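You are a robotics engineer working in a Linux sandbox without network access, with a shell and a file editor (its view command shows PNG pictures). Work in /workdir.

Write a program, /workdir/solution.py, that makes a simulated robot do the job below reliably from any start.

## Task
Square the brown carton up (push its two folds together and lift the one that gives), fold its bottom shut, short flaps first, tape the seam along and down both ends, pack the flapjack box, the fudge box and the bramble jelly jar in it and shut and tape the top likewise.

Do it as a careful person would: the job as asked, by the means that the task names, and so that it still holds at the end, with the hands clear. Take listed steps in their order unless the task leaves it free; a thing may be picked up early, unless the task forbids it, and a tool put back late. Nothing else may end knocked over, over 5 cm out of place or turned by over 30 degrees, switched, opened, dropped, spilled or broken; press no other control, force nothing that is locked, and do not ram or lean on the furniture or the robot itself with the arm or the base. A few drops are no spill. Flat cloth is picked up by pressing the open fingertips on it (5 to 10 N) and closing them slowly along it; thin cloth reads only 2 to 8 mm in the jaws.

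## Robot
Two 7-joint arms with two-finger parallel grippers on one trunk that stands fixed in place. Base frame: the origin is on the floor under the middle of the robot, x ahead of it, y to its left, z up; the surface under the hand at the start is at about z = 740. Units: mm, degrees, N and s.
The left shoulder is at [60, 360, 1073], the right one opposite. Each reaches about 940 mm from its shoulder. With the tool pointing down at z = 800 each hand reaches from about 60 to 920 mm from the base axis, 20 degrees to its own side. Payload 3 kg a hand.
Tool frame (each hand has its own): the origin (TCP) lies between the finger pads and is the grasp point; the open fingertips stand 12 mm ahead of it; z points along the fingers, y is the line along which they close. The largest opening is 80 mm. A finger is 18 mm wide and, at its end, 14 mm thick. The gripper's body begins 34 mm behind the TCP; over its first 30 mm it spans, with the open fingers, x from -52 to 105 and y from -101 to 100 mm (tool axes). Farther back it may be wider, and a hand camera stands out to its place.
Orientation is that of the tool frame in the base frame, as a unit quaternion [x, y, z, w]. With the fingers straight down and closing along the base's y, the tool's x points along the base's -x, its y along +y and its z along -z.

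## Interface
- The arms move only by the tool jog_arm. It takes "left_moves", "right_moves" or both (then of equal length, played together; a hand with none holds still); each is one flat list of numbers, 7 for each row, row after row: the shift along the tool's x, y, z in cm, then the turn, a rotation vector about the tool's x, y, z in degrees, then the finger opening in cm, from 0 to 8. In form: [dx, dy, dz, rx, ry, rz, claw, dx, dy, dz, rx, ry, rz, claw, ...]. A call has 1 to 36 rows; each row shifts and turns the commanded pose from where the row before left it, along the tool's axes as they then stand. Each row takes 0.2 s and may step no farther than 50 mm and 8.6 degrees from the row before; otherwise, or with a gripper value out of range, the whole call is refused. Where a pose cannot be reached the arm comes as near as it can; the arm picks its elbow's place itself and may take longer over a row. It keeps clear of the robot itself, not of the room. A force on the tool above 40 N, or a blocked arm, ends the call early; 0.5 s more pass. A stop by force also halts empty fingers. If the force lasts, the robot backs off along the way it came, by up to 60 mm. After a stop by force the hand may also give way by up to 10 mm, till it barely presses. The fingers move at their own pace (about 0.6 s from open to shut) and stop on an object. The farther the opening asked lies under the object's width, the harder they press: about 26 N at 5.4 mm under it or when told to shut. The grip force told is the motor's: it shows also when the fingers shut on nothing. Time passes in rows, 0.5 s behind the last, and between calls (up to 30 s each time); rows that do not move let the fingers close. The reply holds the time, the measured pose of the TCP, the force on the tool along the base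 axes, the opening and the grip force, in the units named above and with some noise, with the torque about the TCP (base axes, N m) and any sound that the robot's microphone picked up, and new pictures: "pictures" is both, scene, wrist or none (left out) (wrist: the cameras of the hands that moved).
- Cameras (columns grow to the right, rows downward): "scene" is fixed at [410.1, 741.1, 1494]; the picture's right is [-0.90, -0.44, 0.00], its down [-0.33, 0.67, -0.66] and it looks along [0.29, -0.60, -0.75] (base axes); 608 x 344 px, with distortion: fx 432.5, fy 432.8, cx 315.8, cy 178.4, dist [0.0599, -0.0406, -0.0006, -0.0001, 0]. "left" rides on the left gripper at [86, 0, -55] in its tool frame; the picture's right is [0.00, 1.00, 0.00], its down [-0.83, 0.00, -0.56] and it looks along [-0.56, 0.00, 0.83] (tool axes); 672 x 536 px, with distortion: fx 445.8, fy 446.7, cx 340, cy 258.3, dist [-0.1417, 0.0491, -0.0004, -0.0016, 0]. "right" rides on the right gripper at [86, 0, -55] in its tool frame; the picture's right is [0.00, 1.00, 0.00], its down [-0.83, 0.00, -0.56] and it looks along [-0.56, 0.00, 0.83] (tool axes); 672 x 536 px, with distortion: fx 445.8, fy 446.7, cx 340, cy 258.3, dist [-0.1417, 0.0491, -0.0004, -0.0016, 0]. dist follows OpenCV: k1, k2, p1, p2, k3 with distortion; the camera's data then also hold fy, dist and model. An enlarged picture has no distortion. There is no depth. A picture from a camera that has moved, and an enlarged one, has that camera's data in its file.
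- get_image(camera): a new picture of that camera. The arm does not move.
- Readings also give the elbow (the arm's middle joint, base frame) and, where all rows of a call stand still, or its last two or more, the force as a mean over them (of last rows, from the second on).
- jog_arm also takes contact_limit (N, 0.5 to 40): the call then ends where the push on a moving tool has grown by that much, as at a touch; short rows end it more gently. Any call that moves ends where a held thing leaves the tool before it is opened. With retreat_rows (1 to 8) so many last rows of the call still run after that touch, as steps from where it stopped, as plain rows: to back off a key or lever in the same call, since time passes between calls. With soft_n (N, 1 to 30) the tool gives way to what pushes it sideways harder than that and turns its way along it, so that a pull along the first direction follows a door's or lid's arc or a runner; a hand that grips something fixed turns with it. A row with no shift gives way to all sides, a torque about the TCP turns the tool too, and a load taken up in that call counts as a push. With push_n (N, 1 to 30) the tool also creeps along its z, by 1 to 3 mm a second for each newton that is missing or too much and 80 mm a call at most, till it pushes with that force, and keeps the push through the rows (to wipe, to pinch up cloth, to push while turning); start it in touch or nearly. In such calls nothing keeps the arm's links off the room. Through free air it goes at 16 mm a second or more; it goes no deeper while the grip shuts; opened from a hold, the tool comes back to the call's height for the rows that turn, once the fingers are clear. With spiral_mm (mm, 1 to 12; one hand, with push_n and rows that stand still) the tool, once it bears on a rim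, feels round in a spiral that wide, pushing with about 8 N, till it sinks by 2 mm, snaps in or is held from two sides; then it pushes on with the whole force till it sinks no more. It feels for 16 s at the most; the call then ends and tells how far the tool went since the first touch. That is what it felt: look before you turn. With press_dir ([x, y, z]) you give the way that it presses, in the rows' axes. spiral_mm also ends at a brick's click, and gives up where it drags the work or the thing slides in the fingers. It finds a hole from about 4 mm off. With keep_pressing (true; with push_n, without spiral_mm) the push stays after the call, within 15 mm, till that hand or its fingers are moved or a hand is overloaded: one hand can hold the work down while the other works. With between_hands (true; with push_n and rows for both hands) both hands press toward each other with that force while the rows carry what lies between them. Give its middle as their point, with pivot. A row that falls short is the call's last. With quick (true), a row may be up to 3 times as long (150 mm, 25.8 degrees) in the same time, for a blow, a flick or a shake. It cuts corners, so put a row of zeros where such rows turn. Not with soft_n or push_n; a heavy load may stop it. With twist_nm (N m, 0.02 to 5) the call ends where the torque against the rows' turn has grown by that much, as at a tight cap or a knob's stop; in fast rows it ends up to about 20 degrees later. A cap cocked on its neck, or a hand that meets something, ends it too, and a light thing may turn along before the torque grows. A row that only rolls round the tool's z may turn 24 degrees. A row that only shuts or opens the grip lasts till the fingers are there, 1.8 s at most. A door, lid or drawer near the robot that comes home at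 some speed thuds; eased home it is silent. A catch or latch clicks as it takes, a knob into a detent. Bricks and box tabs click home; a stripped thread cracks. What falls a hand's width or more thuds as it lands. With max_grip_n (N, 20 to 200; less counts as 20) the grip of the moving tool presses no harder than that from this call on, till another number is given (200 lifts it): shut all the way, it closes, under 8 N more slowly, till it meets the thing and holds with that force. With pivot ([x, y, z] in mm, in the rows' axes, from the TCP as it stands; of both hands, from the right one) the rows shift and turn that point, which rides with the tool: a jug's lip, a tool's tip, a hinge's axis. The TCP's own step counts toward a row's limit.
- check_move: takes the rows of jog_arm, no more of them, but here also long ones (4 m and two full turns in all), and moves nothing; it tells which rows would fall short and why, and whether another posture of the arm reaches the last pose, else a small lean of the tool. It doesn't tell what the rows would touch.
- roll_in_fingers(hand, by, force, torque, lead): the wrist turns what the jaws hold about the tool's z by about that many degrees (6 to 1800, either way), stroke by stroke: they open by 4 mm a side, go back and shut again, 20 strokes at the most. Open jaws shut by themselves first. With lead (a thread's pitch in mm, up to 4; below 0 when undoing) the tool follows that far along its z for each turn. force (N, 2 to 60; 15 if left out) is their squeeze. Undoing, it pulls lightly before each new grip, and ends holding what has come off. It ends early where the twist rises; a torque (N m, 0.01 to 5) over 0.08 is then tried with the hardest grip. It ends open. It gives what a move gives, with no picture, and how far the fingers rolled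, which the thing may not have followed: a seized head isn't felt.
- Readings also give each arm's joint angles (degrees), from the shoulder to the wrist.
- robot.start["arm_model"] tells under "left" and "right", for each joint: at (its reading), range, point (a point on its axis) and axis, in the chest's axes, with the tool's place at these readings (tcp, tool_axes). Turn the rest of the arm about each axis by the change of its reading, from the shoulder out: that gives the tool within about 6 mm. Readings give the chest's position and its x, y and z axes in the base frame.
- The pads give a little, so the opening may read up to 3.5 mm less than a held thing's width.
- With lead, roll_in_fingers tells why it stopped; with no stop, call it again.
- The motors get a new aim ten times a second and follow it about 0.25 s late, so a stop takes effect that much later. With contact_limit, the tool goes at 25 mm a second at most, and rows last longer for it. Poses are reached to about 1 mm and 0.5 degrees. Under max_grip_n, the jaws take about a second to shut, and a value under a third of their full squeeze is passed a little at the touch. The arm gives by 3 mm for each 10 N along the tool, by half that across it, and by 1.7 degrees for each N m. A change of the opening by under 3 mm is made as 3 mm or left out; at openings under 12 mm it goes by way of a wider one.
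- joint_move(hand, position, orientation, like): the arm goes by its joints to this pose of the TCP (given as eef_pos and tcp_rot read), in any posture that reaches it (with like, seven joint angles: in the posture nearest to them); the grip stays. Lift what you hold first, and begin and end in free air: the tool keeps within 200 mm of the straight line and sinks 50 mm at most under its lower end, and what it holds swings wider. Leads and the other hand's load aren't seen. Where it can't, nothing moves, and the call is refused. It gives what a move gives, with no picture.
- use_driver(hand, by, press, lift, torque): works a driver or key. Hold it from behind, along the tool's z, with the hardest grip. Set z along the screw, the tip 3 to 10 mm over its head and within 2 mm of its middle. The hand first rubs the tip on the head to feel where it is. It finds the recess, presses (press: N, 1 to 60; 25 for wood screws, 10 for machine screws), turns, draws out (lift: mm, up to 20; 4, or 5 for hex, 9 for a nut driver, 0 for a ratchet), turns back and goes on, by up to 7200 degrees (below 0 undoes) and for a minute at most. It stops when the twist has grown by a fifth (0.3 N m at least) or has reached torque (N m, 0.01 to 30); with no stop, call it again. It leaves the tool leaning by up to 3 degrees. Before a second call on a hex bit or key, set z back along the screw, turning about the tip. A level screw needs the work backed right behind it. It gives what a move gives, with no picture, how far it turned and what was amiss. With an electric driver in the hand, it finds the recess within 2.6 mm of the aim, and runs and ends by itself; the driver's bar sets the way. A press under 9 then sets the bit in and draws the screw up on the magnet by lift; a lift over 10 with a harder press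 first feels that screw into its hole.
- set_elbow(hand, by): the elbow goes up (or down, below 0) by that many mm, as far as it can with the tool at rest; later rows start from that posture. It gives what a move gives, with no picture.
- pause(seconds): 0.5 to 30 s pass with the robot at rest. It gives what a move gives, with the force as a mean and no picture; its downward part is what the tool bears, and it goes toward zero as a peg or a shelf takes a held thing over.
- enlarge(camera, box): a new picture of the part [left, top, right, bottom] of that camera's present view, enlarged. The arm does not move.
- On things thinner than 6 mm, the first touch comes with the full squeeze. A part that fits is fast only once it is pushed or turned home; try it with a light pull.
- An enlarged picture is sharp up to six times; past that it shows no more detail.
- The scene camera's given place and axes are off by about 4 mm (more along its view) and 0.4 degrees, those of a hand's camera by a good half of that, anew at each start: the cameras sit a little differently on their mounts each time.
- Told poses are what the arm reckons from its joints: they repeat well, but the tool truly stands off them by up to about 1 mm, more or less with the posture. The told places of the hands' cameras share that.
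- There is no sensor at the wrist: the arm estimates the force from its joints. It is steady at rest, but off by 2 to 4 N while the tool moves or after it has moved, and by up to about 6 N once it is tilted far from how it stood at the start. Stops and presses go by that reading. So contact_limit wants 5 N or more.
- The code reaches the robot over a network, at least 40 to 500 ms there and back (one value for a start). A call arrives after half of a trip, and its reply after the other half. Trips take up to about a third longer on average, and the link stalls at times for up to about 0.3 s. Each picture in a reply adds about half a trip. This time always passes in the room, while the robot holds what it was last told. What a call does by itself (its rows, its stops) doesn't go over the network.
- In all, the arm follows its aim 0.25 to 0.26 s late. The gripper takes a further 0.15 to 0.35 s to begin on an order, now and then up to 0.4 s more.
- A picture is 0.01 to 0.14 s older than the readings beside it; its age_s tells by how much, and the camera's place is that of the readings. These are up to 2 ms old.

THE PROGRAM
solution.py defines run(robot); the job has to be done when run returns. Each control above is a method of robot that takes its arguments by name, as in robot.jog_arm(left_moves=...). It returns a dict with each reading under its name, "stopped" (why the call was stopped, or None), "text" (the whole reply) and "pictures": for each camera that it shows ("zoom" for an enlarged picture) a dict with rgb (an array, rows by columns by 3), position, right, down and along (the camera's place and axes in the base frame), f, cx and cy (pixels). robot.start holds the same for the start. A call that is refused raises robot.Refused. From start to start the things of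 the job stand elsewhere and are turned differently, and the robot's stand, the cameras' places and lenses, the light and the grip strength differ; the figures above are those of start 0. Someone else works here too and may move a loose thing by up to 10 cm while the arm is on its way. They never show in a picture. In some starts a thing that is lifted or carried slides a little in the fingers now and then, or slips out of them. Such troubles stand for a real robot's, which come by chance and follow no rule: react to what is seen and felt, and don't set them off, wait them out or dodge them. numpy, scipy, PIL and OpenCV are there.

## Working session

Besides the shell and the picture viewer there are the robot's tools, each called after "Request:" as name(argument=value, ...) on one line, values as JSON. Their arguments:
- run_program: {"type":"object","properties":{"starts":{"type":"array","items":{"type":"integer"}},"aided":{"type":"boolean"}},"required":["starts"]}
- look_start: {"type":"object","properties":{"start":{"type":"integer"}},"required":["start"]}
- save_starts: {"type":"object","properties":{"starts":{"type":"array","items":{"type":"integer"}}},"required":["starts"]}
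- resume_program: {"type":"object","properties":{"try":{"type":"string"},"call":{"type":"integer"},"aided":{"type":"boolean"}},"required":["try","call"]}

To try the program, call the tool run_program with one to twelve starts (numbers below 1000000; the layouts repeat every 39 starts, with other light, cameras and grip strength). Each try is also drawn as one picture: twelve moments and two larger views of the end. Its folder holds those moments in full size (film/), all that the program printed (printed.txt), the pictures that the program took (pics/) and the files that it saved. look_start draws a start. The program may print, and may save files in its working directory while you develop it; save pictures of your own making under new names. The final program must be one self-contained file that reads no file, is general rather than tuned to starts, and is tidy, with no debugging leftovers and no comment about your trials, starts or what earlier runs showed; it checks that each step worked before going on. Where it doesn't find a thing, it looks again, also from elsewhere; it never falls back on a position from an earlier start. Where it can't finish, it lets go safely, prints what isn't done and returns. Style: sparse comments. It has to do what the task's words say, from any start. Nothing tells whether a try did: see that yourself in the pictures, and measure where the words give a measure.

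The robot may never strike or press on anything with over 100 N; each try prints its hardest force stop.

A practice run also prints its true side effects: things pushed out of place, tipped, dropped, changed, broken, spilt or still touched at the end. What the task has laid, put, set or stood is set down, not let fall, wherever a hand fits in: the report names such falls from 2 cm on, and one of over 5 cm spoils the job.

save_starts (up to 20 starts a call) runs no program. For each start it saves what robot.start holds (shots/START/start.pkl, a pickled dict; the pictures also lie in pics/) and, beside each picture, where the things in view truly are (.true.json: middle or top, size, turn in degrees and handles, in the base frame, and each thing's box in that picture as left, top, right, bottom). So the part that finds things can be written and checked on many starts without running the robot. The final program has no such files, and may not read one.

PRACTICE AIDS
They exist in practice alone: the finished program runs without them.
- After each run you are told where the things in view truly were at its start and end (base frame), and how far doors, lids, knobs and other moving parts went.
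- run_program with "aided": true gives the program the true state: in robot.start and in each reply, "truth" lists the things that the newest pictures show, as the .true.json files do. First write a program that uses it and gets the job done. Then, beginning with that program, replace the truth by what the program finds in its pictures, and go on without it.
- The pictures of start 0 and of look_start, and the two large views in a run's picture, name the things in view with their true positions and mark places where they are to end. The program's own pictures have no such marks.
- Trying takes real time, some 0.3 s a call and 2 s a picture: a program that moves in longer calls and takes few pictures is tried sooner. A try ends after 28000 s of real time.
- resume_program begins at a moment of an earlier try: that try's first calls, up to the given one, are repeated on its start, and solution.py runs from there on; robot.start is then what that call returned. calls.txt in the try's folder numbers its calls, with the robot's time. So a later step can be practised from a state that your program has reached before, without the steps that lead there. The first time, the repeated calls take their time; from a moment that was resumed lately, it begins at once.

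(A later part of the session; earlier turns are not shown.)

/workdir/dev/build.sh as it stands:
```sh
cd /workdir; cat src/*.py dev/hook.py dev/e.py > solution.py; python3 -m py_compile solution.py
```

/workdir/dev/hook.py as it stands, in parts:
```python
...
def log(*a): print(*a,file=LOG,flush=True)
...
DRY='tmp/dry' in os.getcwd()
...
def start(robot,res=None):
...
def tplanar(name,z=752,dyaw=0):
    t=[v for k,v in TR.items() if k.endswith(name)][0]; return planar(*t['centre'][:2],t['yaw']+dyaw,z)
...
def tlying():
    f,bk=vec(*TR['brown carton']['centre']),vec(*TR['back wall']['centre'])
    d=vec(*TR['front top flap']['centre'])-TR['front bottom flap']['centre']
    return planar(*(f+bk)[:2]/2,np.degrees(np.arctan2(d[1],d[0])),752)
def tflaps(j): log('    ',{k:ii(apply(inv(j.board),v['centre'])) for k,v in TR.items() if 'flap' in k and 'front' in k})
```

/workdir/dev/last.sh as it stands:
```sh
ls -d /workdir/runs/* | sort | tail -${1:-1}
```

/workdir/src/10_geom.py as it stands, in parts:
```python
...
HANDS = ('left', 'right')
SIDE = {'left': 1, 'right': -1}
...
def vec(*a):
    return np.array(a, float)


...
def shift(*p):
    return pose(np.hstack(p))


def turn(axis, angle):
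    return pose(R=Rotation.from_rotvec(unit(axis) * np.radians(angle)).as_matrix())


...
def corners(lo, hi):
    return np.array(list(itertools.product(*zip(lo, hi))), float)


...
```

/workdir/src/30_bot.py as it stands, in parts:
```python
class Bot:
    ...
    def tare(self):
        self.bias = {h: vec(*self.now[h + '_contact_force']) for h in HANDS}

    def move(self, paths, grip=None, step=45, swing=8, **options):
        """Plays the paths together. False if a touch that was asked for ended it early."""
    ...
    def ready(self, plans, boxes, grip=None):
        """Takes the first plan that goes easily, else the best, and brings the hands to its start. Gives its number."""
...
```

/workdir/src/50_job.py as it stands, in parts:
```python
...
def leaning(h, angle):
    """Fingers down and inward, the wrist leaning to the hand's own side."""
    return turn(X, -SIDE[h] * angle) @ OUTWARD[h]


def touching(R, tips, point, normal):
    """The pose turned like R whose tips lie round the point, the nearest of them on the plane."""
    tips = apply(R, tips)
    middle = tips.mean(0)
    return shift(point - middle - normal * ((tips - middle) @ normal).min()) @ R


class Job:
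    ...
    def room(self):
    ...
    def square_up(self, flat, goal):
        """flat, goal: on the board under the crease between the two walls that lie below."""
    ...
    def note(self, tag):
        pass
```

```bash
cd /workdir; D=$(sh dev/last.sh); echo $D; cut -c1-190 $D/log.txt | grep -v '^  File\|^    [a-z~^]\|get_image'
```

```text
/workdir/runs/025_start30
26 81s squeezed l e(1,6,0) F(1,11,0) r e(0,-6,0) F(0,-12,2) | br(-53,86,118) ba(-73,-77,119) -39.0 90 lw=90
27 83s turned l e(1,6,-1) F(2,12,-2) r e(0,-6,-1) F(2,-13,1) | br(-39,85,167) ba(-59,-78,167) 172.0 90 lw=90
28 85s turned l e(0,0,-1) F(0,2,-1) r e(1,0,0) F(2,-2,1) | br(-69,75,153) ba(-112,-78,116) -106.0 77 lw=63
29 87s turned l e(-1,1,-1) F(0,2,0) r e(-1,0,0) F(1,-3,1) | br(-87,77,148) ba(-115,-81,116) -100.0 76 lw=64
30 89s turned l e(-1,1,0) F(0,3,1) r e(1,-2,1) F(1,-2,0) | br(-79,70,134) ba(-94,-91,113) -98.0 69 btf=2 lw=61
31 91s down l e(0,0,0) F(0,-2,0) r e(0,0,0) F(3,0,-1) | br(-78,69,110) ba(-91,-94,111) -95.0 69 btf=2 lw=68
32 93s standing l e(-1,0,0) F(0,-1,0) r e(0,-1,0) F(3,-1,0) | br(-78,69,110) ba(-91,-94,111) -95.0 69 btf=2 lw=68
     {'front bottom flap': '(-169,77,110)', 'front top flap': '(13,61,110)'}
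38 104s squeezed l e(2,10,4) F(4,20,7) r e(0,-13,2) F(-6,-26,10) | br(-76,64,115) ba(-90,-99,116) -95.0 77 btf=2 lw=77 rw=77
39 106s turned l e(1,7,0) F(3,12,-1) r e(1,-6,-1) F(-1,-13,-3) | br(-58,72,163) ba(-73,-91,163) 174.0 90 btf=2 lw=90 rw=90
40 108s turned l e(-1,1,0) F(0,2,-2) r e(0,0,0) F(-2,-1,0) | br(-77,67,157) ba(-113,-88,117) -103.0 79 btf=1 lw=64 rbf=1 rw=64
41 110s turned l e(0,0,0) F(0,1,-1) r e(0,-1,1) F(-3,0,-1) | br(-87,71,149) ba(-114,-87,116) -100.0 77 btf=1 lw=64 rbf=1 rw=64
42 112s turned l e(-1,1,-1) F(0,3,-1) r e(0,-1,0) F(-2,-1,0) | br(-81,70,134) ba(-94,-92,112) -97.0 68 btf=2 lw=60 rbf=1 rw=60
43 114s down l e(-1,0,0) F(-1,-2,1) r e(0,0,1) F(-2,0,-1) | br(-87,70,110) ba(-99,-93,112) -94.0 69 btf=2 lw=69 rbf=1 rw=69
44 116s standing l e(0,0,0) F(0,0,0) r e(0,-1,1) F(-1,0,-2) | br(-87,70,110) ba(-99,-93,112) -94.0 69 btf=2 lw=69 rbf=1 rw=69
     {'front bottom flap': '(-178,77,110)', 'front top flap': '(4,63,110)'}
end call 45 real 164 s
```

```bash
cd /workdir; cat > dev/e.py <<'EOF'
def experiment(robot):
    j=start(robot); b=j.bot; n=DEV.get('start',int(os.environ.get('N',1)))
    j.board=tplanar('packing board',dyaw=90)
    flat=tplanar('brown carton',dyaw=90)@shift(0,-115,0)
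    goal=j.board@shift(0,70,0)
    j.square_up(flat,goal)
    here=goal@shift(0,-80,0) if DRY else tlying()
    def hold(h,a,gap,up,p0,dv=0,off=0):
        return here@shift(dv,0,118.5+up)@turn(Y,a)@shift(-off,0,off*2)@turn(Y,p0)@shift(0,SIDE[h]*(83.5+gap),0)@leaning(h,66)@turn(Z,180)@shift(-9,0,-12)
    p0,w,seq,off={1:(-35,40,[(0,62),(15,62),(25,62),(35,62),(45,62)],0),
              11:(10,40,[(0,62),(-15,62),(-25,62),(-35,62),(-45,62)],0),
              13:(-60,0,[(0,62),(15,62),(25,62),(35,62),(45,62)],0),
              30:(-30,40,[(0,62),(0,130),(0,180),(0,62),(20,62),(0,62),(-20,62),(0,62),(28,62),(38,62)],0),
              4:(-60,78,[(0,62),(15,62),(25,62),(35,62),(45,62)],0),
              19:(-20,0,[(0,20),(0,40),(0,60),(0,80),(0,110)],38)}[n]
    if n==4: off=0
    plan={h:[hold(h,0,60,130,p0,0,off),hold(h,0,25,0,p0,0,off),hold(h,0,-6,0,p0,0,off)]+[hold(h,a,-6,up,p0,0,off) for a,up in seq] for h in HANDS}
    b.ready([plan],j.room(),dict.fromkeys(HANDS,w))
    b.move({h:p[1:2] for h,p in plan.items()},dict.fromkeys(HANDS,w),step=30); b.tare()
    b.move({h:p[2:3] for h,p in plan.items()},step=8); j.note('squeezed')
    for k,s in enumerate(seq):
        b.move({h:p[3+k:4+k] for h,p in plan.items()},step=20,swing=4); j.note(str(s)); tflaps(j)
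EOF
sh dev/build.sh; for n in 1 11 13 30 4 19; do echo == $n; N=$n python3 dev/dry.py $n | grep -v "^[0-9]\|{" | cut -c1-150 | head -5; done
```

```text
== 1
    ready 0 [0.66] [None, array([ 56.,  23., -40., 118.,  21.,  45., -87.])]
    ready 0 [0.32] [array([-11.,  13.,  18., 126.,  90.,  59.,   6.]), array([ 15.,  13., -10., 127.,  93.,  64.,   6.])]
end call 20 real 2 s

== 11
    ready 0 [0.69] [None, array([ 56.,  24., -41., 118.,  21.,  45., -88.])]
    ready 0 [0.32] [array([-10.,  19.,  16., 116.,  69.,  70.,  60.]), array([ 19.,  19., -17., 116.,  75.,  79.,  57.])]
end call 20 real 2 s

== 13
    ready 0 [0.52] [None, array([ 52.,  35., -37., 101.,  25.,  53., -86.])]
    ready 0 [0.32] [None, array([ 27.,  22., -18., 118., 110.,  66., -20.])]
end call 20 real 2 s

== 30
    ready 0 [0.55] [None, array([ 57.,  27., -41., 114.,  24.,  47., -87.])]
    ready 0 [0.32] [array([-16.,  15.,  21., 124.,  84.,  60.,  14.]), array([ 25.,  16., -19., 123.,  93.,  66.,  14.])]
end call 25 real 2 s

== 4
    ready 0 [0.52] [None, array([ 59.,  25., -42., 116.,  23.,  47., -87.])]
    ready 0 [0.32] [None, array([ 23.,  14., -17., 129., 108.,  67., -24.])]
end call 20 real 1 s

== 19
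    ready 0 [0.37] [None, array([ 60.,  29., -42., 112.,  26.,  49., -86.])]
    ready 0 [0.32] [array([ 24.,   3., -23., 128.,  79.,  69.,  32.]), array([ 26.,   4., -16., 127.,  84.,  63.,  33.])]
end call 20 real 1 s
```

Request:
run_program(starts=[1,11,13,30,4,19], aided=true)

```text
start 1: the program ran to its end; ended at 63 s after 20 calls; force stops 0; side effects: treat box is still touched; treat box back is still touched; picture: runs/026_start1/film.png
truly, at the start (base frame, mm): brown carton middle [620.0, 108.0, 754.0], turned -90.0 degrees; flapjack box middle [620.0, 368.0, 772.0], turned 131.0 degrees; brown carton inside top [576.0, 107.0, 835.0], turned -90.0 degrees; fudge box middle [513.0, 354.0, 770.0], turned -106.0 degrees; bramble jelly jar middle [755.0, 349.0, 783.0], turned -71.0 degrees; brown carton back bottom flap middle [530.0, -53.0, 763.0], turned to 0.0 degrees (shut 90.0, open 0.0); brown carton back wall middle [622.0, -52.0, 763.0], turned to 178.0 degrees (shut 90.0, open 0.0); brown carton front bottom flap middle [529.0, 107.0, 754.0], turned to 0.0 degrees (shut 90.0, open 0.0); packing board middle [621.0, 8.0, 746.0], turned -90.0 degrees; brown carton left bottom flap middle [533.0, 142.0, 760.0], turned to 0.0 degrees (shut 90.0, open 0.0); brown carton back top flap middle [713.0, -51.0, 763.0], turned to 0.0 degrees (shut 90.0, open 0.0); brown carton left wall middle [620.0, 143.0, 760.0], turned to 2.0 degrees (shut 90.0, open 0.0); blue tape gun middle [627.0, -295.0, 781.0], turned 5.0 degrees; brown carton front top flap middle [712.0, 108.0, 754.0], turned to 0.0 degrees (shut 90.0, open 0.0); brown carton left top flap middle [708.0, 144.0, 760.0], turned to 0.0 degrees (shut 90.0, open 0.0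); fruit bowl middle [350.0, 789.0, 817.0], turned 180.0 degrees
truly, at the end (base frame, mm): brown carton middle [619.0, 92.0, 871.0], turned -90.0 degrees; flapjack box middle [620.0, 368.0, 772.0], turned 131.0 degrees; fudge box middle [513.0, 354.0, 770.0], turned -106.0 degrees; bramble jelly jar middle [755.0, 349.0, 783.0], turned -71.0 degrees; brown carton back wall middle [620.0, -71.0, 871.0], turned to 91.4 degrees (shut 90.0, open 0.0); brown carton front top flap middle [710.0, 93.0, 871.0], turned to 0.0 degrees (shut 90.0, open 0.0); brown carton back top flap middle [711.0, -71.0, 871.0], turned to -0.0 degrees (shut 90.0, open 0.0); brown carton back bottom flap middle [529.0, -72.0, 871.0], turned to -0.0 degrees (shut 90.0, open 0.0); brown carton front bottom flap middle [527.0, 91.0, 871.0], turned to 0.0 degrees (shut 90.0, open 0.0); brown carton left wall middle [619.0, 13.0, 988.0], turned to 88.6 degrees (shut 90.0, open 0.0); brown carton left top flap middle [707.0, 13.0, 988.0], turned to 0.0 degrees (shut 90.0, open 0.0); brown carton left bottom flap middle [532.0, 12.0, 988.0], turned to 0.0 degrees (shut 90.0, open 0.0); packing board middle [621.0, 8.0, 746.0], turned -90.0 degrees; blue tape gun middle [634.0, -312.0, 781.0], turned 6.0 degrees; carton leaflet middle [944.0, 240.0, 873.0], turned -99.0 degrees
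truly, parts that move: brown carton back bottom flap turns from 90 (shut) to 0 (open) degrees: 0 at the start, 0 to 0 on the way, -0 at the end; brown carton back wall turns from 90 (shut) to 0 (open) degrees: 178 at the start, 46.8 to 178 on the way, 91.4 at the end; brown carton front bottom flap turns from 90 (shut) to 0 (open) degrees: 0 at the start, 0 to 0 on the way, 0 at the end; brown carton left bottom flap turns from 90 (shut) to 0 (open) degrees: 0 at the start, 0 to 0 on the way, 0 at the end; brown carton back top flap turns from 90 (shut) to 0 (open) degrees: 0 at the start, 0 to 0 on the way, -0 at the end; brown carton left wall turns from 90 (shut) to 0 (open) degrees: 2 at the start, 2 to 133.2 on the way, 88.6 at the end; brown carton front top flap turns from 90 (shut) to 0 (open) degrees: 0 at the start, 0 to 0 on the way, 0 at the end; brown carton left top flap turns from 90 (shut) to 0 (open) degrees: 0 at the start, 0 to 0 on the way, 0 at the end

start 11: the program ran to its end; ended at 64 s after 20 calls; force stops 0; side effects: treat box is still touched; treat box back is still touched; picture: runs/026_start11/film.png
truly, at the start (base frame, mm): brown carton middle [622.0, 102.0, 754.0], turned -90.0 degrees; flapjack box middle [533.0, 375.0, 772.0], turned 178.0 degrees; brown carton inside top [577.0, 101.0, 835.0], turned -90.0 degrees; fudge box middle [526.0, 273.0, 770.0], turned 31.0 degrees; bramble jelly jar middle [686.0, 319.0, 783.0], turned -177.0 degrees; brown carton back wall middle [622.0, -58.0, 763.0], turned to 178.0 degrees (shut 90.0, open 0.0); brown carton back top flap middle [713.0, -58.0, 763.0], turned to 0.0 degrees (shut 90.0, open 0.0); brown carton back bottom flap middle [531.0, -58.0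, 763.0], turned to 0.0 degrees (shut 90.0, open 0.0); blue tape gun middle [626.0, -301.0, 781.0], turned 5.0 degrees; packing board middle [622.0, 2.0, 746.0], turned -90.0 degrees; fruit bowl middle [350.0, 789.0, 817.0], turned 180.0 degrees; brown carton front top flap middle [713.0, 102.0, 754.0], turned to 0.0 degrees (shut 90.0, open 0.0); brown carton front bottom flap middle [531.0, 101.0, 754.0], turned to 0.0 degrees (shut 90.0, open 0.0); brown carton left wall middle [622.0, 137.0, 760.0], turned to 2.0 degrees (shut 90.0, open 0.0); brown carton left bottom flap middle [534.0, 137.0, 760.0], turned to 0.0 degrees (shut 90.0, open 0.0); brown carton left top flap middle [709.0, 137.0, 760.0], turned to 0.0 degrees (shut 90.0, open 0.0)
truly, at the end (base frame, mm): brown carton middle [623.0, 86.0, 870.0], turned -90.0 degrees; flapjack box middle [533.0, 375.0, 772.0], turned 178.0 degrees; fudge box middle [526.0, 273.0, 770.0], turned 31.0 degrees; bramble jelly jar middle [686.0, 319.0, 783.0], turned -177.0 degrees; brown carton back wall middle [622.0, -78.0, 871.0], turned to 91.2 degrees (shut 90.0, open 0.0); brown carton back top flap middle [714.0, -79.0, 871.0], turned to -0.0 degrees (shut 90.0, open 0.0); brown carton front top flap middle [715.0, 85.0, 870.0], turned to 0.0 degrees (shut 90.0, open 0.0); brown carton front bottom flap middle [532.0, 86.0, 870.0], turned to 0.0 degrees (shut 90.0, open 0.0); brown carton back bottom flap middle [531.0, -77.0, 871.0], turned to -0.0 degrees (shut 90.0, open 0.0); brown carton left wall middle [623.0, 6.0, 987.0], turned to 88.8 degrees (shut 90.0, open 0.0); brown carton left top flap middle [710.0, 6.0, 987.0], turned to 0.0 degrees (shut 90.0, open 0.0); brown carton left bottom flap middle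 [535.0, 7.0, 987.0], turned to 0.0 degrees (shut 90.0, open 0.0); brown carton right wall middle [623.0, 1.0, 754.0], turned to 88.8 degrees (shut 90.0, open 0.0); packing board middle [622.0, 2.0, 746.0], turned -90.0 degrees; brown carton right bottom flap middle [535.0, 2.0, 754.0], turned to 0.2 degrees (shut 90.0, open 0.0); blue tape gun middle [633.0, -319.0, 781.0], turned 5.0 degrees
truly, parts that move: brown carton back wall turns from 90 (shut) to 0 (open) degrees: 178 at the start, 46.8 to 178 on the way, 91.2 at the end; brown carton back top flap turns from 90 (shut) to 0 (open) degrees: 0 at the start, 0 to 0 on the way, -0 at the end; brown carton back bottom flap turns from 90 (shut) to 0 (open) degrees: 0 at the start, 0 to 0 on the way, -0 at the end; brown carton front top flap turns from 90 (shut) to 0 (open) degrees: 0 at the start, 0 to 0 on the way, 0 at the end; brown carton front bottom flap turns from 90 (shut) to 0 (open) degrees: 0 at the start, 0 to 0 on the way, 0 at the end; brown carton left wall turns from 90 (shut) to 0 (open) degrees: 2 at the start, 2 to 133.2 on the way, 88.8 at the end; brown carton left bottom flap turns from 90 (shut) to 0 (open) degrees: 0 at the start, 0 to 0 on the way, 0 at the end; brown carton left top flap turns from 90 (shut) to 0 (open) degrees: 0 at the start, 0 to 0 on the way, 0 at the end

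start 13: the program ran to its end; ended at 65 s after 20 calls; force stops 0; side effects: treat box is still touched; treat box back is still touched; picture: runs/026_start13/film.png
truly, at the start (base frame, mm): brown carton middle [679.0, 151.0, 754.0], turned -90.0 degrees; flapjack box middle [609.0, 433.0, 772.0], turned 30.0 degrees; brown carton inside top [634.0, 151.0, 835.0], turned -90.0 degrees; fudge box middle [561.0, 316.0, 770.0], turned -77.0 degrees; bramble jelly jar middle [809.0, 404.0, 783.0], turned 106.0 degrees; brown carton back bottom flap middle [588.0, -10.0, 763.0], turned to 0.0 degrees (shut 90.0, open 0.0); brown carton right bottom flap middle [593.0, -45.0, 757.0], turned to -0.0 degrees (shut 90.0, open 0.0); brown carton back wall middle [680.0, -9.0, 763.0], turned to 178.0 degrees (shut 90.0, open 0.0); packing board middle [679.0, 51.0, 746.0], turned -90.0 degrees; brown carton front bottom flap middle [587.0, 150.0, 754.0], turned to 0.0 degrees (shut 90.0, open 0.0); brown carton left bottom flap middle [591.0, 185.0, 760.0], turned to 0.0 degrees (shut 90.0, open 0.0); brown carton back top flap middle [771.0, -8.0, 763.0], turned to 0.0 degrees (shut 90.0, open 0.0); brown carton left wall middle [678.0, 186.0, 760.0], turned to 2.0 degrees (shut 90.0, open 0.0); brown carton front top flap middle [770.0, 151.0, 754.0], turned to 0.0 degrees (shut 90.0, open 0.0); brown carton left top flap middle [766.0, 187.0, 760.0], turned to 0.0 degrees (shut 90.0, open 0.0); blue tape gun middle [685.0, -252.0, 781.0], turned 5.0 degrees
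truly, at the end (base frame, mm): brown carton middle [661.0, 125.0, 907.0], turned -92.0 degrees; flapjack box middle [609.0, 433.0, 772.0], turned 30.0 degrees; fudge box middle [561.0, 316.0, 770.0], turned -77.0 degrees; bramble jelly jar middle [809.0, 404.0, 783.0], turned 106.0 degrees; brown carton back wall middle [655.0, -34.0, 869.0], turned to 113.6 degrees (shut 90.0, open 0.0); brown carton front top flap middle [752.0, 122.0, 907.0], turned to 0.0 degrees (shut 90.0, open 0.0); brown carton back top flap middle [746.0, -37.0, 869.0], turned to 0.0 degrees (shut 90.0, open 0.0); brown carton front bottom flap middle [570.0, 128.0, 907.0], turned to 0.0 degrees (shut 90.0, open 0.0); brown carton left wall middle [659.0, 64.0, 1003.0], turned to 66.4 degrees (shut 90.0, open 0.0); brown carton back bottom flap middle [564.0, -31.0, 869.0], turned to -0.0 degrees (shut 90.0, open 0.0); brown carton left top flap middle [746.0, 61.0, 1003.0], turned to 0.0 degrees (shut 90.0, open 0.0); brown carton left bottom flap middle [571.0, 68.0, 1003.0], turned to 0.1 degrees (shut 90.0, open 0.0); brown carton right bottom flap middle [570.0, 30.0, 773.0], turned to 0.6 degrees (shut 90.0, open 0.0); packing board middle [679.0, 51.0, 746.0], turned -90.0 degrees; carton leaflet middle [997.0, 219.0, 873.0], turned -99.0 degrees
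truly, parts that move: brown carton back bottom flap turns from 90 (shut) to 0 (open) degrees: 0 at the start, 0 to 0 on the way, -0 at the end; brown carton right bottom flap turns from 90 (shut) to 0 (open) degrees: -0 at the start, -0 to 0.6 on the way, 0.6 at the end; brown carton back wall turns from 90 (shut) to 0 (open) degrees: 178 at the start, 47.1 to 178 on the way, 113.6 at the end; brown carton front bottom flap turns from 90 (shut) to 0 (open) degrees: 0 at the start, 0 to 0 on the way, 0 at the end; brown carton left bottom flap turns from 90 (shut) to 0 (open) degrees: 0 at the start, 0 to 0.1 on the way, 0.1 at the end; brown carton back top flap turns from 90 (shut) to 0 (open) degrees: 0 at the start, 0 to 0 on the way, 0 at the end; brown carton left wall turns from 90 (shut) to 0 (open) degrees: 2 at the start, 2 to 132.9 on the way, 66.4 at the end; brown carton front top flap turns from 90 (shut) to 0 (open) degrees: 0 at the start, 0 to 0 on the way, 0 at the end

start 30: the program ran to its end; ended at 74 s after 25 calls; force stops 0; side effects: treat box is still touched; treat box back is still touched; picture: runs/026_start30/film.png
truly, at the start (base frame, mm): brown carton middle [632.0, 126.0, 754.0], turned -90.0 degrees; flapjack box middle [642.0, 387.0, 772.0], turned 146.0 degrees; brown carton inside top [587.0, 126.0, 835.0], turned -90.0 degrees; fudge box middle [484.0, 296.0, 770.0], turned 45.0 degrees; bramble jelly jar middle [773.0, 326.0, 783.0], turned 125.0 degrees; brown carton back wall middle [632.0, -34.0, 763.0], turned to 178.0 degrees (shut 90.0, open 0.0); brown carton back bottom flap middle [541.0, -34.0, 763.0], turned to 0.0 degrees (shut 90.0, open 0.0); brown carton back top flap middle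 [723.0, -34.0, 763.0], turned to 0.0 degrees (shut 90.0, open 0.0); packing board middle [632.0, 26.0, 746.0], turned -90.0 degrees; brown carton front bottom flap middle [541.0, 126.0, 754.0], turned to 0.0 degrees (shut 90.0, open 0.0); brown carton left wall middle [632.0, 161.0, 760.0], turned to 2.0 degrees (shut 90.0, open 0.0); brown carton front top flap middle [723.0, 126.0, 754.0], turned to 0.0 degrees (shut 90.0, open 0.0); brown carton left bottom flap middle [545.0, 161.0, 760.0], turned to 0.0 degrees (shut 90.0, open 0.0); brown carton left top flap middle [719.0, 161.0, 760.0], turned to 0.0 degrees (shut 90.0, open 0.0); blue tape gun middle [636.0, -277.0, 781.0], turned 5.0 degrees; apple middle [398.0, 754.0, 827.0], turned -160.0 degrees
truly, at the end (base frame, mm): brown carton middle [630.0, 110.0, 870.0], turned -89.0 degrees; flapjack box middle [642.0, 387.0, 772.0], turned 146.0 degrees; fudge box middle [484.0, 296.0, 770.0], turned 45.0 degrees; bramble jelly jar middle [773.0, 326.0, 783.0], turned 125.0 degrees; brown carton back wall middle [632.0, -54.0, 871.0], turned to 91.1 degrees (shut 90.0, open 0.0); brown carton back top flap middle [723.0, -53.0, 871.0], turned to -0.0 degrees (shut 90.0, open 0.0); brown carton front top flap middle [721.0, 111.0, 870.0], turned to 0.0 degrees (shut 90.0, open 0.0); brown carton back bottom flap middle [541.0, -55.0, 871.0], turned to -0.0 degrees (shut 90.0, open 0.0); brown carton front bottom flap middle [539.0, 109.0, 870.0], turned to 0.0 degrees (shut 90.0, open 0.0); brown carton left wall middle [631.0, 30.0, 987.0], turned to 88.9 degrees (shut 90.0, open 0.0); brown carton left top flap middle [718.0, 31.0, 987.0], turned to 0.0 degrees (shut 90.0, open 0.0); brown carton left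 bottom flap middle [544.0, 29.0, 987.0], turned to 0.0 degrees (shut 90.0, open 0.0); packing board middle [632.0, 26.0, 746.0], turned -90.0 degrees; blue tape gun middle [642.0, -296.0, 781.0], turned 4.0 degrees; carton leaflet middle [960.0, 225.0, 873.0], turned -91.0 degrees
truly, parts that move: brown carton back wall turns from 90 (shut) to 0 (open) degrees: 178 at the start, 46.7 to 178 on the way, 91.1 at the end; brown carton back bottom flap turns from 90 (shut) to 0 (open) degrees: 0 at the start, 0 to 0 on the way, -0 at the end; brown carton back top flap turns from 90 (shut) to 0 (open) degrees: 0 at the start, 0 to 0 on the way, -0 at the end; brown carton front bottom flap turns from 90 (shut) to 0 (open) degrees: 0 at the start, 0 to 0 on the way, 0 at the end; brown carton left wall turns from 90 (shut) to 0 (open) degrees: 2 at the start, 2 to 133.3 on the way, 88.9 at the end; brown carton front top flap turns from 90 (shut) to 0 (open) degrees: 0 at the start, 0 to 0 on the way, 0 at the end; brown carton left bottom flap turns from 90 (shut) to 0 (open) degrees: 0 at the start, 0 to 0 on the way, 0 at the end; brown carton left top flap turns from 90 (shut) to 0 (open) degrees: 0 at the start, 0 to 0 on the way, 0 at the end

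start 4: the program ran to its end; ended at 62 s after 20 calls; force stops 0; side effects: treat box is still touched; treat box back is still touched; picture: runs/026_start4/film.png
truly, at the start (base frame, mm): brown carton middle [623.0, 123.0, 754.0], turned -90.0 degrees; flapjack box middle [581.0, 412.0, 772.0], turned 8.0 degrees; brown carton inside top [579.0, 123.0, 835.0], turned -90.0 degrees; fudge box middle [694.0, 354.0, 770.0], turned 87.0 degrees; bramble jelly jar middle [764.0, 394.0, 783.0], turned -103.0 degrees; brown carton back bottom flap middle [531.0, -37.0, 763.0], turned to 0.0 degrees (shut 90.0, open 0.0); brown carton back wall middle [623.0, -37.0, 763.0], turned to 178.0 degrees (shut 90.0, open 0.0); brown carton front bottom flap middle [532.0, 123.0, 754.0], turned to 0.0 degrees (shut 90.0, open 0.0); packing board middle [623.0, 23.0, 746.0], turned -90.0 degrees; brown carton left bottom flap middle [536.0, 158.0, 760.0], turned to 0.0 degrees (shut 90.0, open 0.0); brown carton left wall middle [624.0, 158.0, 760.0], turned to 2.0 degrees (shut 90.0, open 0.0); brown carton back top flap middle [714.0, -38.0, 763.0], turned to 0.0 degrees (shut 90.0, open 0.0); mandarin middle [389.0, 778.0, 878.0], turned 160.0 degrees; apple middle [398.0, 754.0, 827.0], turned -160.0 degrees; orange middle [331.0, 728.0, 832.0], turned -86.0 degrees; brown carton front top flap middle [715.0, 122.0, 754.0], turned to 0.0 degrees (shut 90.0, open 0.0)
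truly, at the end (base frame, mm): brown carton middle [627.0, 102.0, 905.0], turned -92.0 degrees; flapjack box middle [581.0, 412.0, 772.0], turned 8.0 degrees; fudge box middle [694.0, 354.0, 770.0], turned 87.0 degrees; bramble jelly jar middle [764.0, 394.0, 783.0], turned -103.0 degrees; brown carton back wall middle [621.0, -57.0, 869.0], turned to 113.2 degrees (shut 90.0, open 0.0); brown carton front bottom flap middle [536.0, 106.0, 905.0], turned to 0.2 degrees (shut 90.0, open 0.0); brown carton front top flap middle [719.0, 99.0, 905.0], turned to 0.0 degrees (shut 90.0, open 0.0); brown carton back top flap middle [713.0, -60.0, 869.0], turned to 0.2 degrees (shut 90.0, open 0.0); brown carton left wall middle [625.0, 42.0, 1002.0], turned to 66.8 degrees (shut 90.0, open 0.0); brown carton back bottom flap middle [530.0, -54.0, 869.0], turned to -0.0 degrees (shut 90.0, open 0.0); brown carton left bottom flap middle [538.0, 45.0, 1002.0], turned to 0.1 degrees (shut 90.0, open 0.0); brown carton left top flap middle [712.0, 39.0, 1002.0], turned to 0.0 degrees (shut 90.0, open 0.0); brown carton right bottom flap middle [536.0, 6.0, 773.0], turned to 1.0 degrees (shut 90.0, open 0.0); packing board middle [623.0, 23.0, 746.0], turned -90.0 degrees; blue tape gun middle [632.0, -300.0, 781.0], turned 4.0 degrees; carton leaflet middle [932.0, 227.0, 873.0], turned -91.0 degrees
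truly, parts that move: brown carton back bottom flap turns from 90 (shut) to 0 (open) degrees: 0 at the start, 0 to 0 on the way, -0 at the end; brown carton back wall turns from 90 (shut) to 0 (open) degrees: 178 at the start, 46.6 to 178 on the way, 113.2 at the end; brown carton front bottom flap turns from 90 (shut) to 0 (open) degrees: 0 at the start, 0 to 0.2 on the way, 0.2 at the end; brown carton left bottom flap turns from 90 (shut) to 0 (open) degrees: 0 at the start, 0 to 0.1 on the way, 0.1 at the end; brown carton left wall turns from 90 (shut) to 0 (open) degrees: 2 at the start, 2 to 133.4 on the way, 66.8 at the end; brown carton back top flap turns from 90 (shut) to 0 (open) degrees: 0 at the start, 0 to 0.2 on the way, 0.2 at the end; brown carton front top flap turns from 90 (shut) to 0 (open) degrees: 0 at the start, 0 to 0 on the way, 0 at the end; brown carton left top flap turns from 90 (shut) to 0 (open) degrees: 0 at the start, 0 to 0 on the way, 0 at the end

start 19: the program ran to its end; ended at 63 s after 20 calls; force stops 0; side effects: treat box is still touched; treat box back is still touched; picture: runs/026_start19/film.png
truly, at the start (base frame, mm): brown carton middle [635.0, 145.0, 754.0], turned -90.0 degrees; flapjack box middle [640.0, 361.0, 772.0], turned -110.0 degrees; brown carton inside top [590.0, 145.0, 835.0], turned -90.0 degrees; fudge box middle [528.0, 418.0, 770.0], turned 76.0 degrees; bramble jelly jar middle [742.0, 414.0, 783.0], turned -78.0 degrees; brown carton back bottom flap middle [544.0, -15.0, 763.0], turned to 0.0 degrees (shut 90.0, open 0.0); brown carton back wall middle [635.0, -15.0, 763.0], turned to 178.0 degrees (shut 90.0, open 0.0); brown carton front bottom flap middle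 [543.0, 145.0, 754.0], turned to 0.0 degrees (shut 90.0, open 0.0); packing board middle [635.0, 45.0, 746.0], turned -90.0 degrees; brown carton left bottom flap middle [547.0, 180.0, 760.0], turned to 0.0 degrees (shut 90.0, open 0.0); brown carton back top flap middle [727.0, -15.0, 763.0], turned to 0.0 degrees (shut 90.0, open 0.0); brown carton left wall middle [635.0, 180.0, 760.0], turned to 2.0 degrees (shut 90.0, open 0.0); blue tape gun middle [640.0, -258.0, 781.0], turned 5.0 degrees; brown carton front top flap middle [726.0, 145.0, 754.0], turned to 0.0 degrees (shut 90.0, open 0.0)
truly, at the end (base frame, mm): brown carton middle [625.0, 129.0, 938.0], turned -167.0 degrees; flapjack box middle [640.0, 361.0, 772.0], turned -110.0 degrees; fudge box middle [528.0, 418.0, 770.0], turned 76.0 degrees; bramble jelly jar middle [742.0, 414.0, 783.0], turned -78.0 degrees; brown carton left wall middle [635.0, 49.0, 1053.0], turned to 88.4 degrees (shut 90.0, open 0.0); brown carton left bottom flap middle [548.0, 48.0, 1060.0], turned to 0.0 degrees (shut 90.0, open 0.0); brown carton back wall middle [627.0, -35.0, 936.0], turned to 91.6 degrees (shut 90.0, open 0.0); brown carton back bottom flap middle [536.0, -36.0, 944.0], turned to -0.0 degrees (shut 90.0, open 0.0); brown carton front bottom flap middle [534.0, 128.0, 945.0], turned to 0.0 degrees (shut 90.0, open 0.0); brown carton left top flap middle [722.0, 51.0, 1046.0], turned to 0.0 degrees (shut 90.0, open 0.0); brown carton front top flap middle [716.0, 130.0, 930.0], turned to 0.0 degrees (shut 90.0, open 0.0); brown carton back top flap middle [718.0, -33.0, 929.0], turned to -0.0 degrees (shut 90.0, open 0.0); brown carton right wall middle [616.0, 45.0, 820.0], turned to 88.4 degrees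 (shut 90.0, open 0.0); brown carton right bottom flap middle [529.0, 44.0, 828.0], turned to 0.5 degrees (shut 90.0, open 0.0); packing board middle [635.0, 45.0, 746.0], turned -90.0 degrees; carton leaflet middle [955.0, 149.0, 873.0], turned -82.0 degrees
truly, parts that move: brown carton back bottom flap turns from 90 (shut) to 0 (open) degrees: 0 at the start, 0 to 0 on the way, -0 at the end; brown carton back wall turns from 90 (shut) to 0 (open) degrees: 178 at the start, 47.1 to 178 on the way, 91.6 at the end; brown carton front bottom flap turns from 90 (shut) to 0 (open) degrees: 0 at the start, 0 to 0 on the way, 0 at the end; brown carton left bottom flap turns from 90 (shut) to 0 (open) degrees: 0 at the start, 0 to 0 on the way, 0 at the end; brown carton back top flap turns from 90 (shut) to 0 (open) degrees: 0 at the start, 0 to 0 on the way, -0 at the end; brown carton left wall turns from 90 (shut) to 0 (open) degrees: 2 at the start, 2 to 132.9 on the way, 88.4 at the end; brown carton front top flap turns from 90 (shut) to 0 (open) degrees: 0 at the start, 0 to 0 on the way, 0 at the end; brown carton left top flap turns from 90 (shut) to 0 (open) degrees: 0 at the start, 0 to 0 on the way, 0 at the end
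```

```bash
cd /workdir; for D in runs/026*; do echo == $D; cut -c1-170 $D/log.txt | grep -v '^  File\|^    [a-z~^]\|get_image' | tail -n +7 | sed "s/front bottom flap/fb/;s/front top flap/ft/"; done
```

```text
== runs/026_start1
11 46s rest l e(-1,1,-1) F(0,-3,0) r e(0,0,-1) F(0,-2,3) | br(-2,86,118) ba(0,-78,119) -90.0 89 lw=89
15 57s squeezed l e(1,6,0) F(-1,10,0) r e(1,-6,0) F(0,-10,-1) | br(1,86,118) ba(-1,-78,119) -91.0 89 lw=89
16 58s (0, 62) l e(1,7,-1) F(0,10,-1) r e(1,-6,0) F(0,-10,-2) | br(0,85,118) ba(-1,-79,119) -90.0 89 lw=89
     {'fb': '(-91,86,118)', 'ft': '(91,84,118)'}
17 60s (15, 62) l e(1,7,0) F(0,10,-1) r e(1,-6,0) F(1,-10,0) | br(-1,85,118) ba(-1,-79,119) -90.0 89 lw=89
     {'fb': '(-93,85,118)', 'ft': '(90,85,118)'}
18 61s (25, 62) l e(2,6,0) F(-1,10,-1) r e(2,-6,0) F(0,-10,-1) | br(-1,85,118) ba(-1,-79,119) -90.0 89 lw=89
     {'fb': '(-93,84,118)', 'ft': '(90,85,118)'}
19 62s (35, 62) l e(2,6,0) F(1,9,-1) r e(1,-6,-1) F(1,-11,0) | br(-2,84,118) ba(-1,-79,119) -90.0 89 lw=89
     {'fb': '(-93,84,118)', 'ft': '(90,85,118)'}
20 63s (45, 62) l e(1,6,0) F(0,12,-1) r e(2,-7,0) F(0,-11,0) | br(-2,84,119) ba(-1,-79,119) -90.0 89 lw=89
     {'fb': '(-94,83,119)', 'ft': '(89,85,119)'}
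end call 20 real 91 s
== runs/026_start11
11 45s rest l e(-1,0,-1) F(-1,-1,-1) r e(0,0,-1) F(0,0,-1) | br(-1,85,118) ba(0,-79,119) -90.0 89 lw=89
15 58s squeezed l e(1,6,0) F(0,11,-2) r e(1,-6,0) F(1,-10,1) | br(-1,85,118) ba(1,-79,119) -90.0 89 lw=89
16 59s (0, 62) l e(1,6,-1) F(0,10,-3) r e(1,-6,0) F(1,-12,0) | br(-1,84,118) ba(1,-79,119) -90.0 89 lw=89
     {'ft': '(91,85,118)', 'fb': '(-92,84,118)'}
17 61s (-15, 62) l e(1,5,0) F(0,10,-2) r e(2,-6,0) F(2,-10,0) | br(0,84,118) ba(1,-80,119) -90.0 89 lw=89
     {'ft': '(91,84,118)', 'fb': '(-92,83,118)'}
18 62s (-25, 62) l e(1,6,-1) F(1,10,-2) r e(1,-6,0) F(1,-10,0) | br(0,84,118) ba(0,-80,119) -90.0 89 lw=89
     {'ft': '(91,84,118)', 'fb': '(-91,84,118)'}
19 63s (-35, 62) l e(1,6,0) F(2,9,-1) r e(1,-6,-1) F(1,-11,0) | br(1,84,118) ba(0,-80,119) -90.0 89 lw=89
     {'ft': '(92,83,118)', 'fb': '(-90,84,118)'}
20 64s (-45, 62) l e(1,6,0) F(1,10,-1) r e(1,-6,0) F(1,-10,2) | br(1,84,118) ba(0,-80,119) -90.0 89 lw=89
     {'ft': '(93,83,118)', 'fb': '(-90,84,118)'}
end call 20 real 90 s
== runs/026_start13
11 47s rest l e(0,0,-2) F(1,0,1) r e(0,0,-1) F(0,0,-1) | br(-2,83,118) ba(-1,-81,119) -89.0 88 lw=88
15 58s squeezed l e(1,6,0) F(0,11,1) r e(1,-6,0) F(0,-12,2) | br(-2,83,118) ba(0,-81,119) -89.0 88 lw=88
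16 60s (0, 62) l e(0,6,-2) F(0,11,-1) r e(0,-6,-1) F(0,-11,-3) | br(-3,83,179) ba(0,-81,180) -88.0 89 lw=89
     {'fb': '(-94,81,179)', 'ft': '(89,84,179)'}
17 61s (15, 62) l e(0,6,-1) F(-1,11,0) r e(1,-6,0) F(-1,-10,-1) | br(-2,83,180) ba(1,-80,180) -177.0 89 lw=89
     {'fb': '(-91,81,204)', 'ft': '(86,85,157)'}
18 63s (25, 62) l e(-1,1,0) F(0,5,-1) r e(-1,-1,0) F(0,-4,1) | br(-10,75,156) ba(-23,-83,117) -94.0 81 lw=67
     {'fb': '(-102,82,156)', 'ft': '(81,68,156)'}
19 64s (35, 62) l e(-1,0,-1) F(-1,2,-1) r e(-1,-1,0) F(0,-2,1) | br(-13,74,157) ba(-23,-84,117) -94.0 81 lw=66
     {'fb': '(-104,80,157)', 'ft': '(78,68,157)'}
20 65s (45, 62) l e(-1,1,-1) F(0,4,0) r e(0,0,0) F(1,-1,0) | br(-18,74,155) ba(-24,-85,117) -92.0 80 lw=66
     {'fb': '(-109,77,155)', 'ft': '(73,71,155)'}
end call 20 real 95 s
== runs/026_start19
11 46s rest l e(-1,0,-1) F(1,0,-2) r e(0,-1,-1) F(1,-2,-2) | br(-1,86,118) ba(1,-78,119) -89.0 88 lw=88
15 59s squeezed l e(1,6,0) F(1,10,0) r e(1,-6,1) F(2,-11,-2) | br(-1,84,118) ba(1,-80,119) -89.0 89 lw=89
16 60s (0, 20) l e(1,6,-1) F(1,10,-1) r e(2,-6,-1) F(1,-12,-4) | br(-1,84,119) ba(1,-80,119) -89.0 89 lw=88
     {'fb': '(-92,83,119)', 'ft': '(91,85,119)'}
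17 60s (0, 40) l e(1,6,0) F(1,10,-1) r e(0,-6,0) F(0,-12,-3) | br(-1,83,119) ba(1,-80,119) -92.0 89 lw=89
     {'fb': '(-92,83,119)', 'ft': '(91,84,119)'}
18 61s (0, 60) l e(1,6,-1) F(2,10,-1) r e(1,-5,-1) F(0,-10,-2) | br(-9,84,135) ba(-8,-80,134) -165.0 89 lw=88
     {'fb': '(-100,83,142)', 'ft': '(82,85,129)'}
19 62s (0, 80) l e(1,6,-1) F(1,10,1) r e(1,-5,-1) F(-1,-11,-4) | br(-10,84,155) ba(-8,-80,154) -165.0 89 lw=88
     {'fb': '(-101,82,162)', 'ft': '(81,85,148)'}
20 63s (0, 110) l e(1,6,0) F(0,8,0) r e(1,-5,-1) F(0,-11,-3) | br(-10,84,185) ba(-8,-80,184) -166.0 89 lw=88
     {'fb': '(-101,83,193)', 'ft': '(81,85,178)'}
end call 20 real 88 s
== runs/026_start30
11 46s rest l e(-1,1,-2) F(0,-1,-2) r e(0,0,0) F(-3,-1,-1) | br(-1,86,118) ba(1,-78,119) -89.0 89 lw=89
15 57s squeezed l e(1,6,0) F(2,11,1) r e(1,-6,-1) F(1,-10,-2) | br(1,85,118) ba(2,-78,119) -90.0 90 lw=90
16 59s (0, 62) l e(1,6,-1) F(1,13,0) r e(1,-7,-1) F(2,-10,-4) | br(0,85,118) ba(1,-79,119) -90.0 90 lw=90
     {'fb': '(-91,84,118)', 'ft': '(92,85,118)'}
17 60s (0, 130) l e(0,5,0) F(2,10,0) r e(1,-6,-1) F(1,-9,-2) | br(0,85,121) ba(1,-79,120) 163.0 90 lw=89
     {'fb': '(-92,84,121)', 'ft': '(91,85,121)'}
18 62s (0, 180) l e(1,6,-1) F(2,11,0) r e(1,-6,-1) F(2,-8,-2) | br(0,84,171) ba(1,-80,170) -108.0 89 lw=89
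     {'fb': '(-91,83,171)', 'ft': '(91,84,171)'}
19 64s (0, 62) l e(1,6,0) F(1,10,2) r e(1,-7,0) F(1,-10,-1) | br(1,84,118) ba(1,-80,119) -90.0 89 lw=89
     {'fb': '(-90,84,118)', 'ft': '(93,83,118)'}
20 65s (20, 62) l e(0,6,-1) F(2,11,2) r e(2,-6,0) F(1,-9,-2) | br(-1,84,119) ba(1,-80,119) -90.0 88 lw=88
     {'fb': '(-92,83,119)', 'ft': '(91,84,119)'}
21 67s (0, 62) l e(1,6,-1) F(2,10,1) r e(1,-7,-1) F(0,-9,-2) | br(2,83,119) ba(1,-80,119) -90.0 88 lw=88
     {'fb': '(-89,84,119)', 'ft': '(93,82,119)'}
22 69s (-20, 62) l e(1,6,-1) F(2,9,2) r e(2,-7,1) F(1,-9,2) | br(4,84,119) ba(4,-80,119) -64.0 89 lw=89
     {'fb': '(-87,84,118)', 'ft': '(96,83,120)'}
23 70s (0, 62) l e(0,6,0) F(1,11,1) r e(2,-6,0) F(2,-10,-1) | br(-1,84,118) ba(0,-80,119) -90.0 89 lw=89
     {'fb': '(-92,84,118)', 'ft': '(91,84,118)'}
24 72s (28, 62) l e(1,6,0) F(2,10,1) r e(1,-6,0) F(3,-10,-2) | br(-1,84,118) ba(0,-80,119) -90.0 89 lw=89
     {'fb': '(-93,83,118)', 'ft': '(90,85,118)'}
25 74s (38, 62) l e(2,6,0) F(1,12,2) r e(2,-6,0) F(2,-10,-1) | br(-2,84,118) ba(0,-80,119) -89.0 89 lw=89
     {'fb': '(-93,83,118)', 'ft': '(89,85,118)'}
end call 25 real 111 s
== runs/026_start4
11 45s rest l e(0,1,-1) F(0,-1,0) r e(0,0,-1) F(0,0,0) | br(0,89,118) ba(1,-75,119) -90.0 89 lw=89
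15 56s squeezed l e(0,6,-2) F(0,10,-1) r e(0,-6,-1) F(2,-10,-2) | br(1,90,119) ba(1,-74,119) -106.0 90 lw=90
16 57s (0, 62) l e(0,7,-3) F(0,9,-1) r e(1,-5,-1) F(1,-10,-2) | br(1,90,180) ba(2,-74,180) 165.0 90 lw=90
     {'fb': '(-91,89,180)', 'ft': '(92,90,179)'}
17 59s (15, 62) l e(0,7,-1) F(-1,9,-1) r e(0,-5,0) F(1,-9,-1) | br(1,90,181) ba(2,-74,181) -179.0 90 lw=90
     {'fb': '(-87,89,205)', 'ft': '(89,90,157)'}
18 60s (25, 62) l e(0,2,-1) F(0,1,-2) r e(0,0,0) F(2,-1,-1) | br(17,79,156) ba(0,-79,117) -96.0 81 lw=67
     {'fb': '(-74,89,156)', 'ft': '(108,69,156)'}
19 61s (35, 62) l e(0,2,-1) F(-1,2,-2) r e(0,0,0) F(2,-1,0) | br(10,80,153) ba(-1,-80,117) -94.0 81 lw=67
     {'fb': '(-81,86,153)', 'ft': '(101,73,153)'}
20 62s (45, 62) l e(-1,1,-1) F(0,1,-1) r e(0,0,1) F(3,0,-1) | br(4,79,153) ba(-2,-80,117) -92.0 80 lw=67
     {'fb': '(-87,83,153)', 'ft': '(96,76,153)'}
end call 20 real 85 s
```

```bash
cd /workdir
cat > dev/e.py <<'EOF'
def experiment(robot):
    j=start(robot,None if DRY else ('026_start30',11)); b=j.bot
    if DRY: j.board=tplanar('packing board',dyaw=90)
    here=j.board if DRY else tlying()
    def hold(h,lean,p,roll,gap,z):
        R=turn(Y,p)@leaning(h,lean)@turn(Z,roll)
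        return here@touching(R,corners((-9,-34,12),(9,34,12)),vec(0,SIDE[h]*(83.5+gap),z),SIDE[h]*Y)
    for lean,p,roll,z in ((66,-60,180,190),(66,0,180,190),(76,0,180,190),(86,0,180,195),(80,30,180,195),(66,-60,0,190),(66,0,0,190),(45,0,0,190),(45,-75,0,170),(45,-50,0,180),(10,0,0,222)):
        plan={h:[hold(h,lean,p,roll,g,z+dz) for g,dz in ((50,60),(15,0),(-6,0),(-6,-7),(8,-7),(50,60))] for h in HANDS}
        try: b.ready([plan],j.room(),dict.fromkeys(HANDS,40))
        except Trouble as e: log('no way',lean,p,roll); continue
        b.move({h:q[1:2] for h,q in plan.items()},dict.fromkeys(HANDS,40),step=30); b.tare()
        b.move({h:q[2:4] for h,q in plan.items()},step=6); j.note('lean %d p %d roll %d'%(lean,p,roll))
        b.move({h:q[4:] for h,q in plan.items()},step=25)
EOF
sh dev/build.sh; python3 dev/dry.py 30 | cut -c1-120
```

```text
    ready 0 [0.82] [None, array([ 28.,  14., -18., 128., 110.,  65., -24.])]
4 9s lean 66 p -60 roll 180 l e(0,0,0) F(0,0,0) r e(0,0,0) F(0,0,0) | br(0,100,2) ba(0,-60,11) -90.0 0 lw=2
    ready 0 [0.82] [None, array([ 32.,  20., -26., 116.,  83.,  75.,  49.])]
9 18s lean 66 p 0 roll 180 l e(0,0,0) F(0,0,0) r e(0,0,0) F(0,0,0) | br(0,100,2) ba(0,-60,11) -90.0 0 lw=2
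    ready 0 [0.5] [None, None]
13 24s lean 76 p 0 roll 180 l e(0,0,0) F(0,0,0) r e(0,0,0) F(0,0,0) | br(0,100,2) ba(0,-60,11) -90.0 0 lw=2
    ready 0 [0.34] [None, None]
17 30s lean 86 p 0 roll 180 l e(0,0,0) F(0,0,0) r e(0,0,0) F(0,0,0) | br(0,100,2) ba(0,-60,11) -90.0 0 lw=2
    ready 0 [0.34] [None, None]
21 37s lean 80 p 30 roll 180 l e(0,0,0) F(0,0,0) r e(0,0,0) F(0,0,0) | br(0,100,2) ba(0,-60,11) -90.0 0 lw=2
    ready 0 [0.27] [array([ -72.,   76.,   86.,  136.,   21.,    6., -167.]), array([  62.,   21.,  -55.,  129.,  116., 
26 47s lean 66 p -60 roll 0 l e(0,0,0) F(0,0,0) r e(0,0,0) F(0,0,0) | br(0,100,2) ba(0,-60,11) -90.0 0 lw=2
    ready 0 [0.82] [None, array([  48.,   24.,  -45.,  116.,   88.,   81., -131.])]
31 57s lean 66 p 0 roll 0 l e(0,0,0) F(0,0,0) r e(0,0,0) F(0,0,0) | br(0,100,2) ba(0,-60,11) -90.0 0 lw=2
    ready 0 [1.0] [None, array([  44.,   16.,  -34.,  115.,   65.,   61., -116.])]
36 65s lean 45 p 0 roll 0 l e(0,0,0) F(0,0,0) r e(0,0,0) F(0,0,0) | br(0,100,2) ba(0,-60,11) -90.0 0 lw=2
    ready 0 [0.0] None
no way 45 -75 0
    ready 0 [0.36] [None, None]
40 72s lean 45 p -50 roll 0 l e(0,0,0) F(0,0,0) r e(0,0,0) F(0,0,0) | br(0,100,2) ba(0,-60,11) -90.0 0 lw=2
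    ready 0 [0.9] [None, array([ 37.,  13., -18., 108.,  16.,  58., -78.])]
45 82s lean 10 p 0 roll 0 l e(0,0,0) F(0,0,0) r e(0,0,0) F(0,0,0) | br(0,100,2) ba(0,-60,11) -90.0 0 lw=2
end call 46 real 4 s
```

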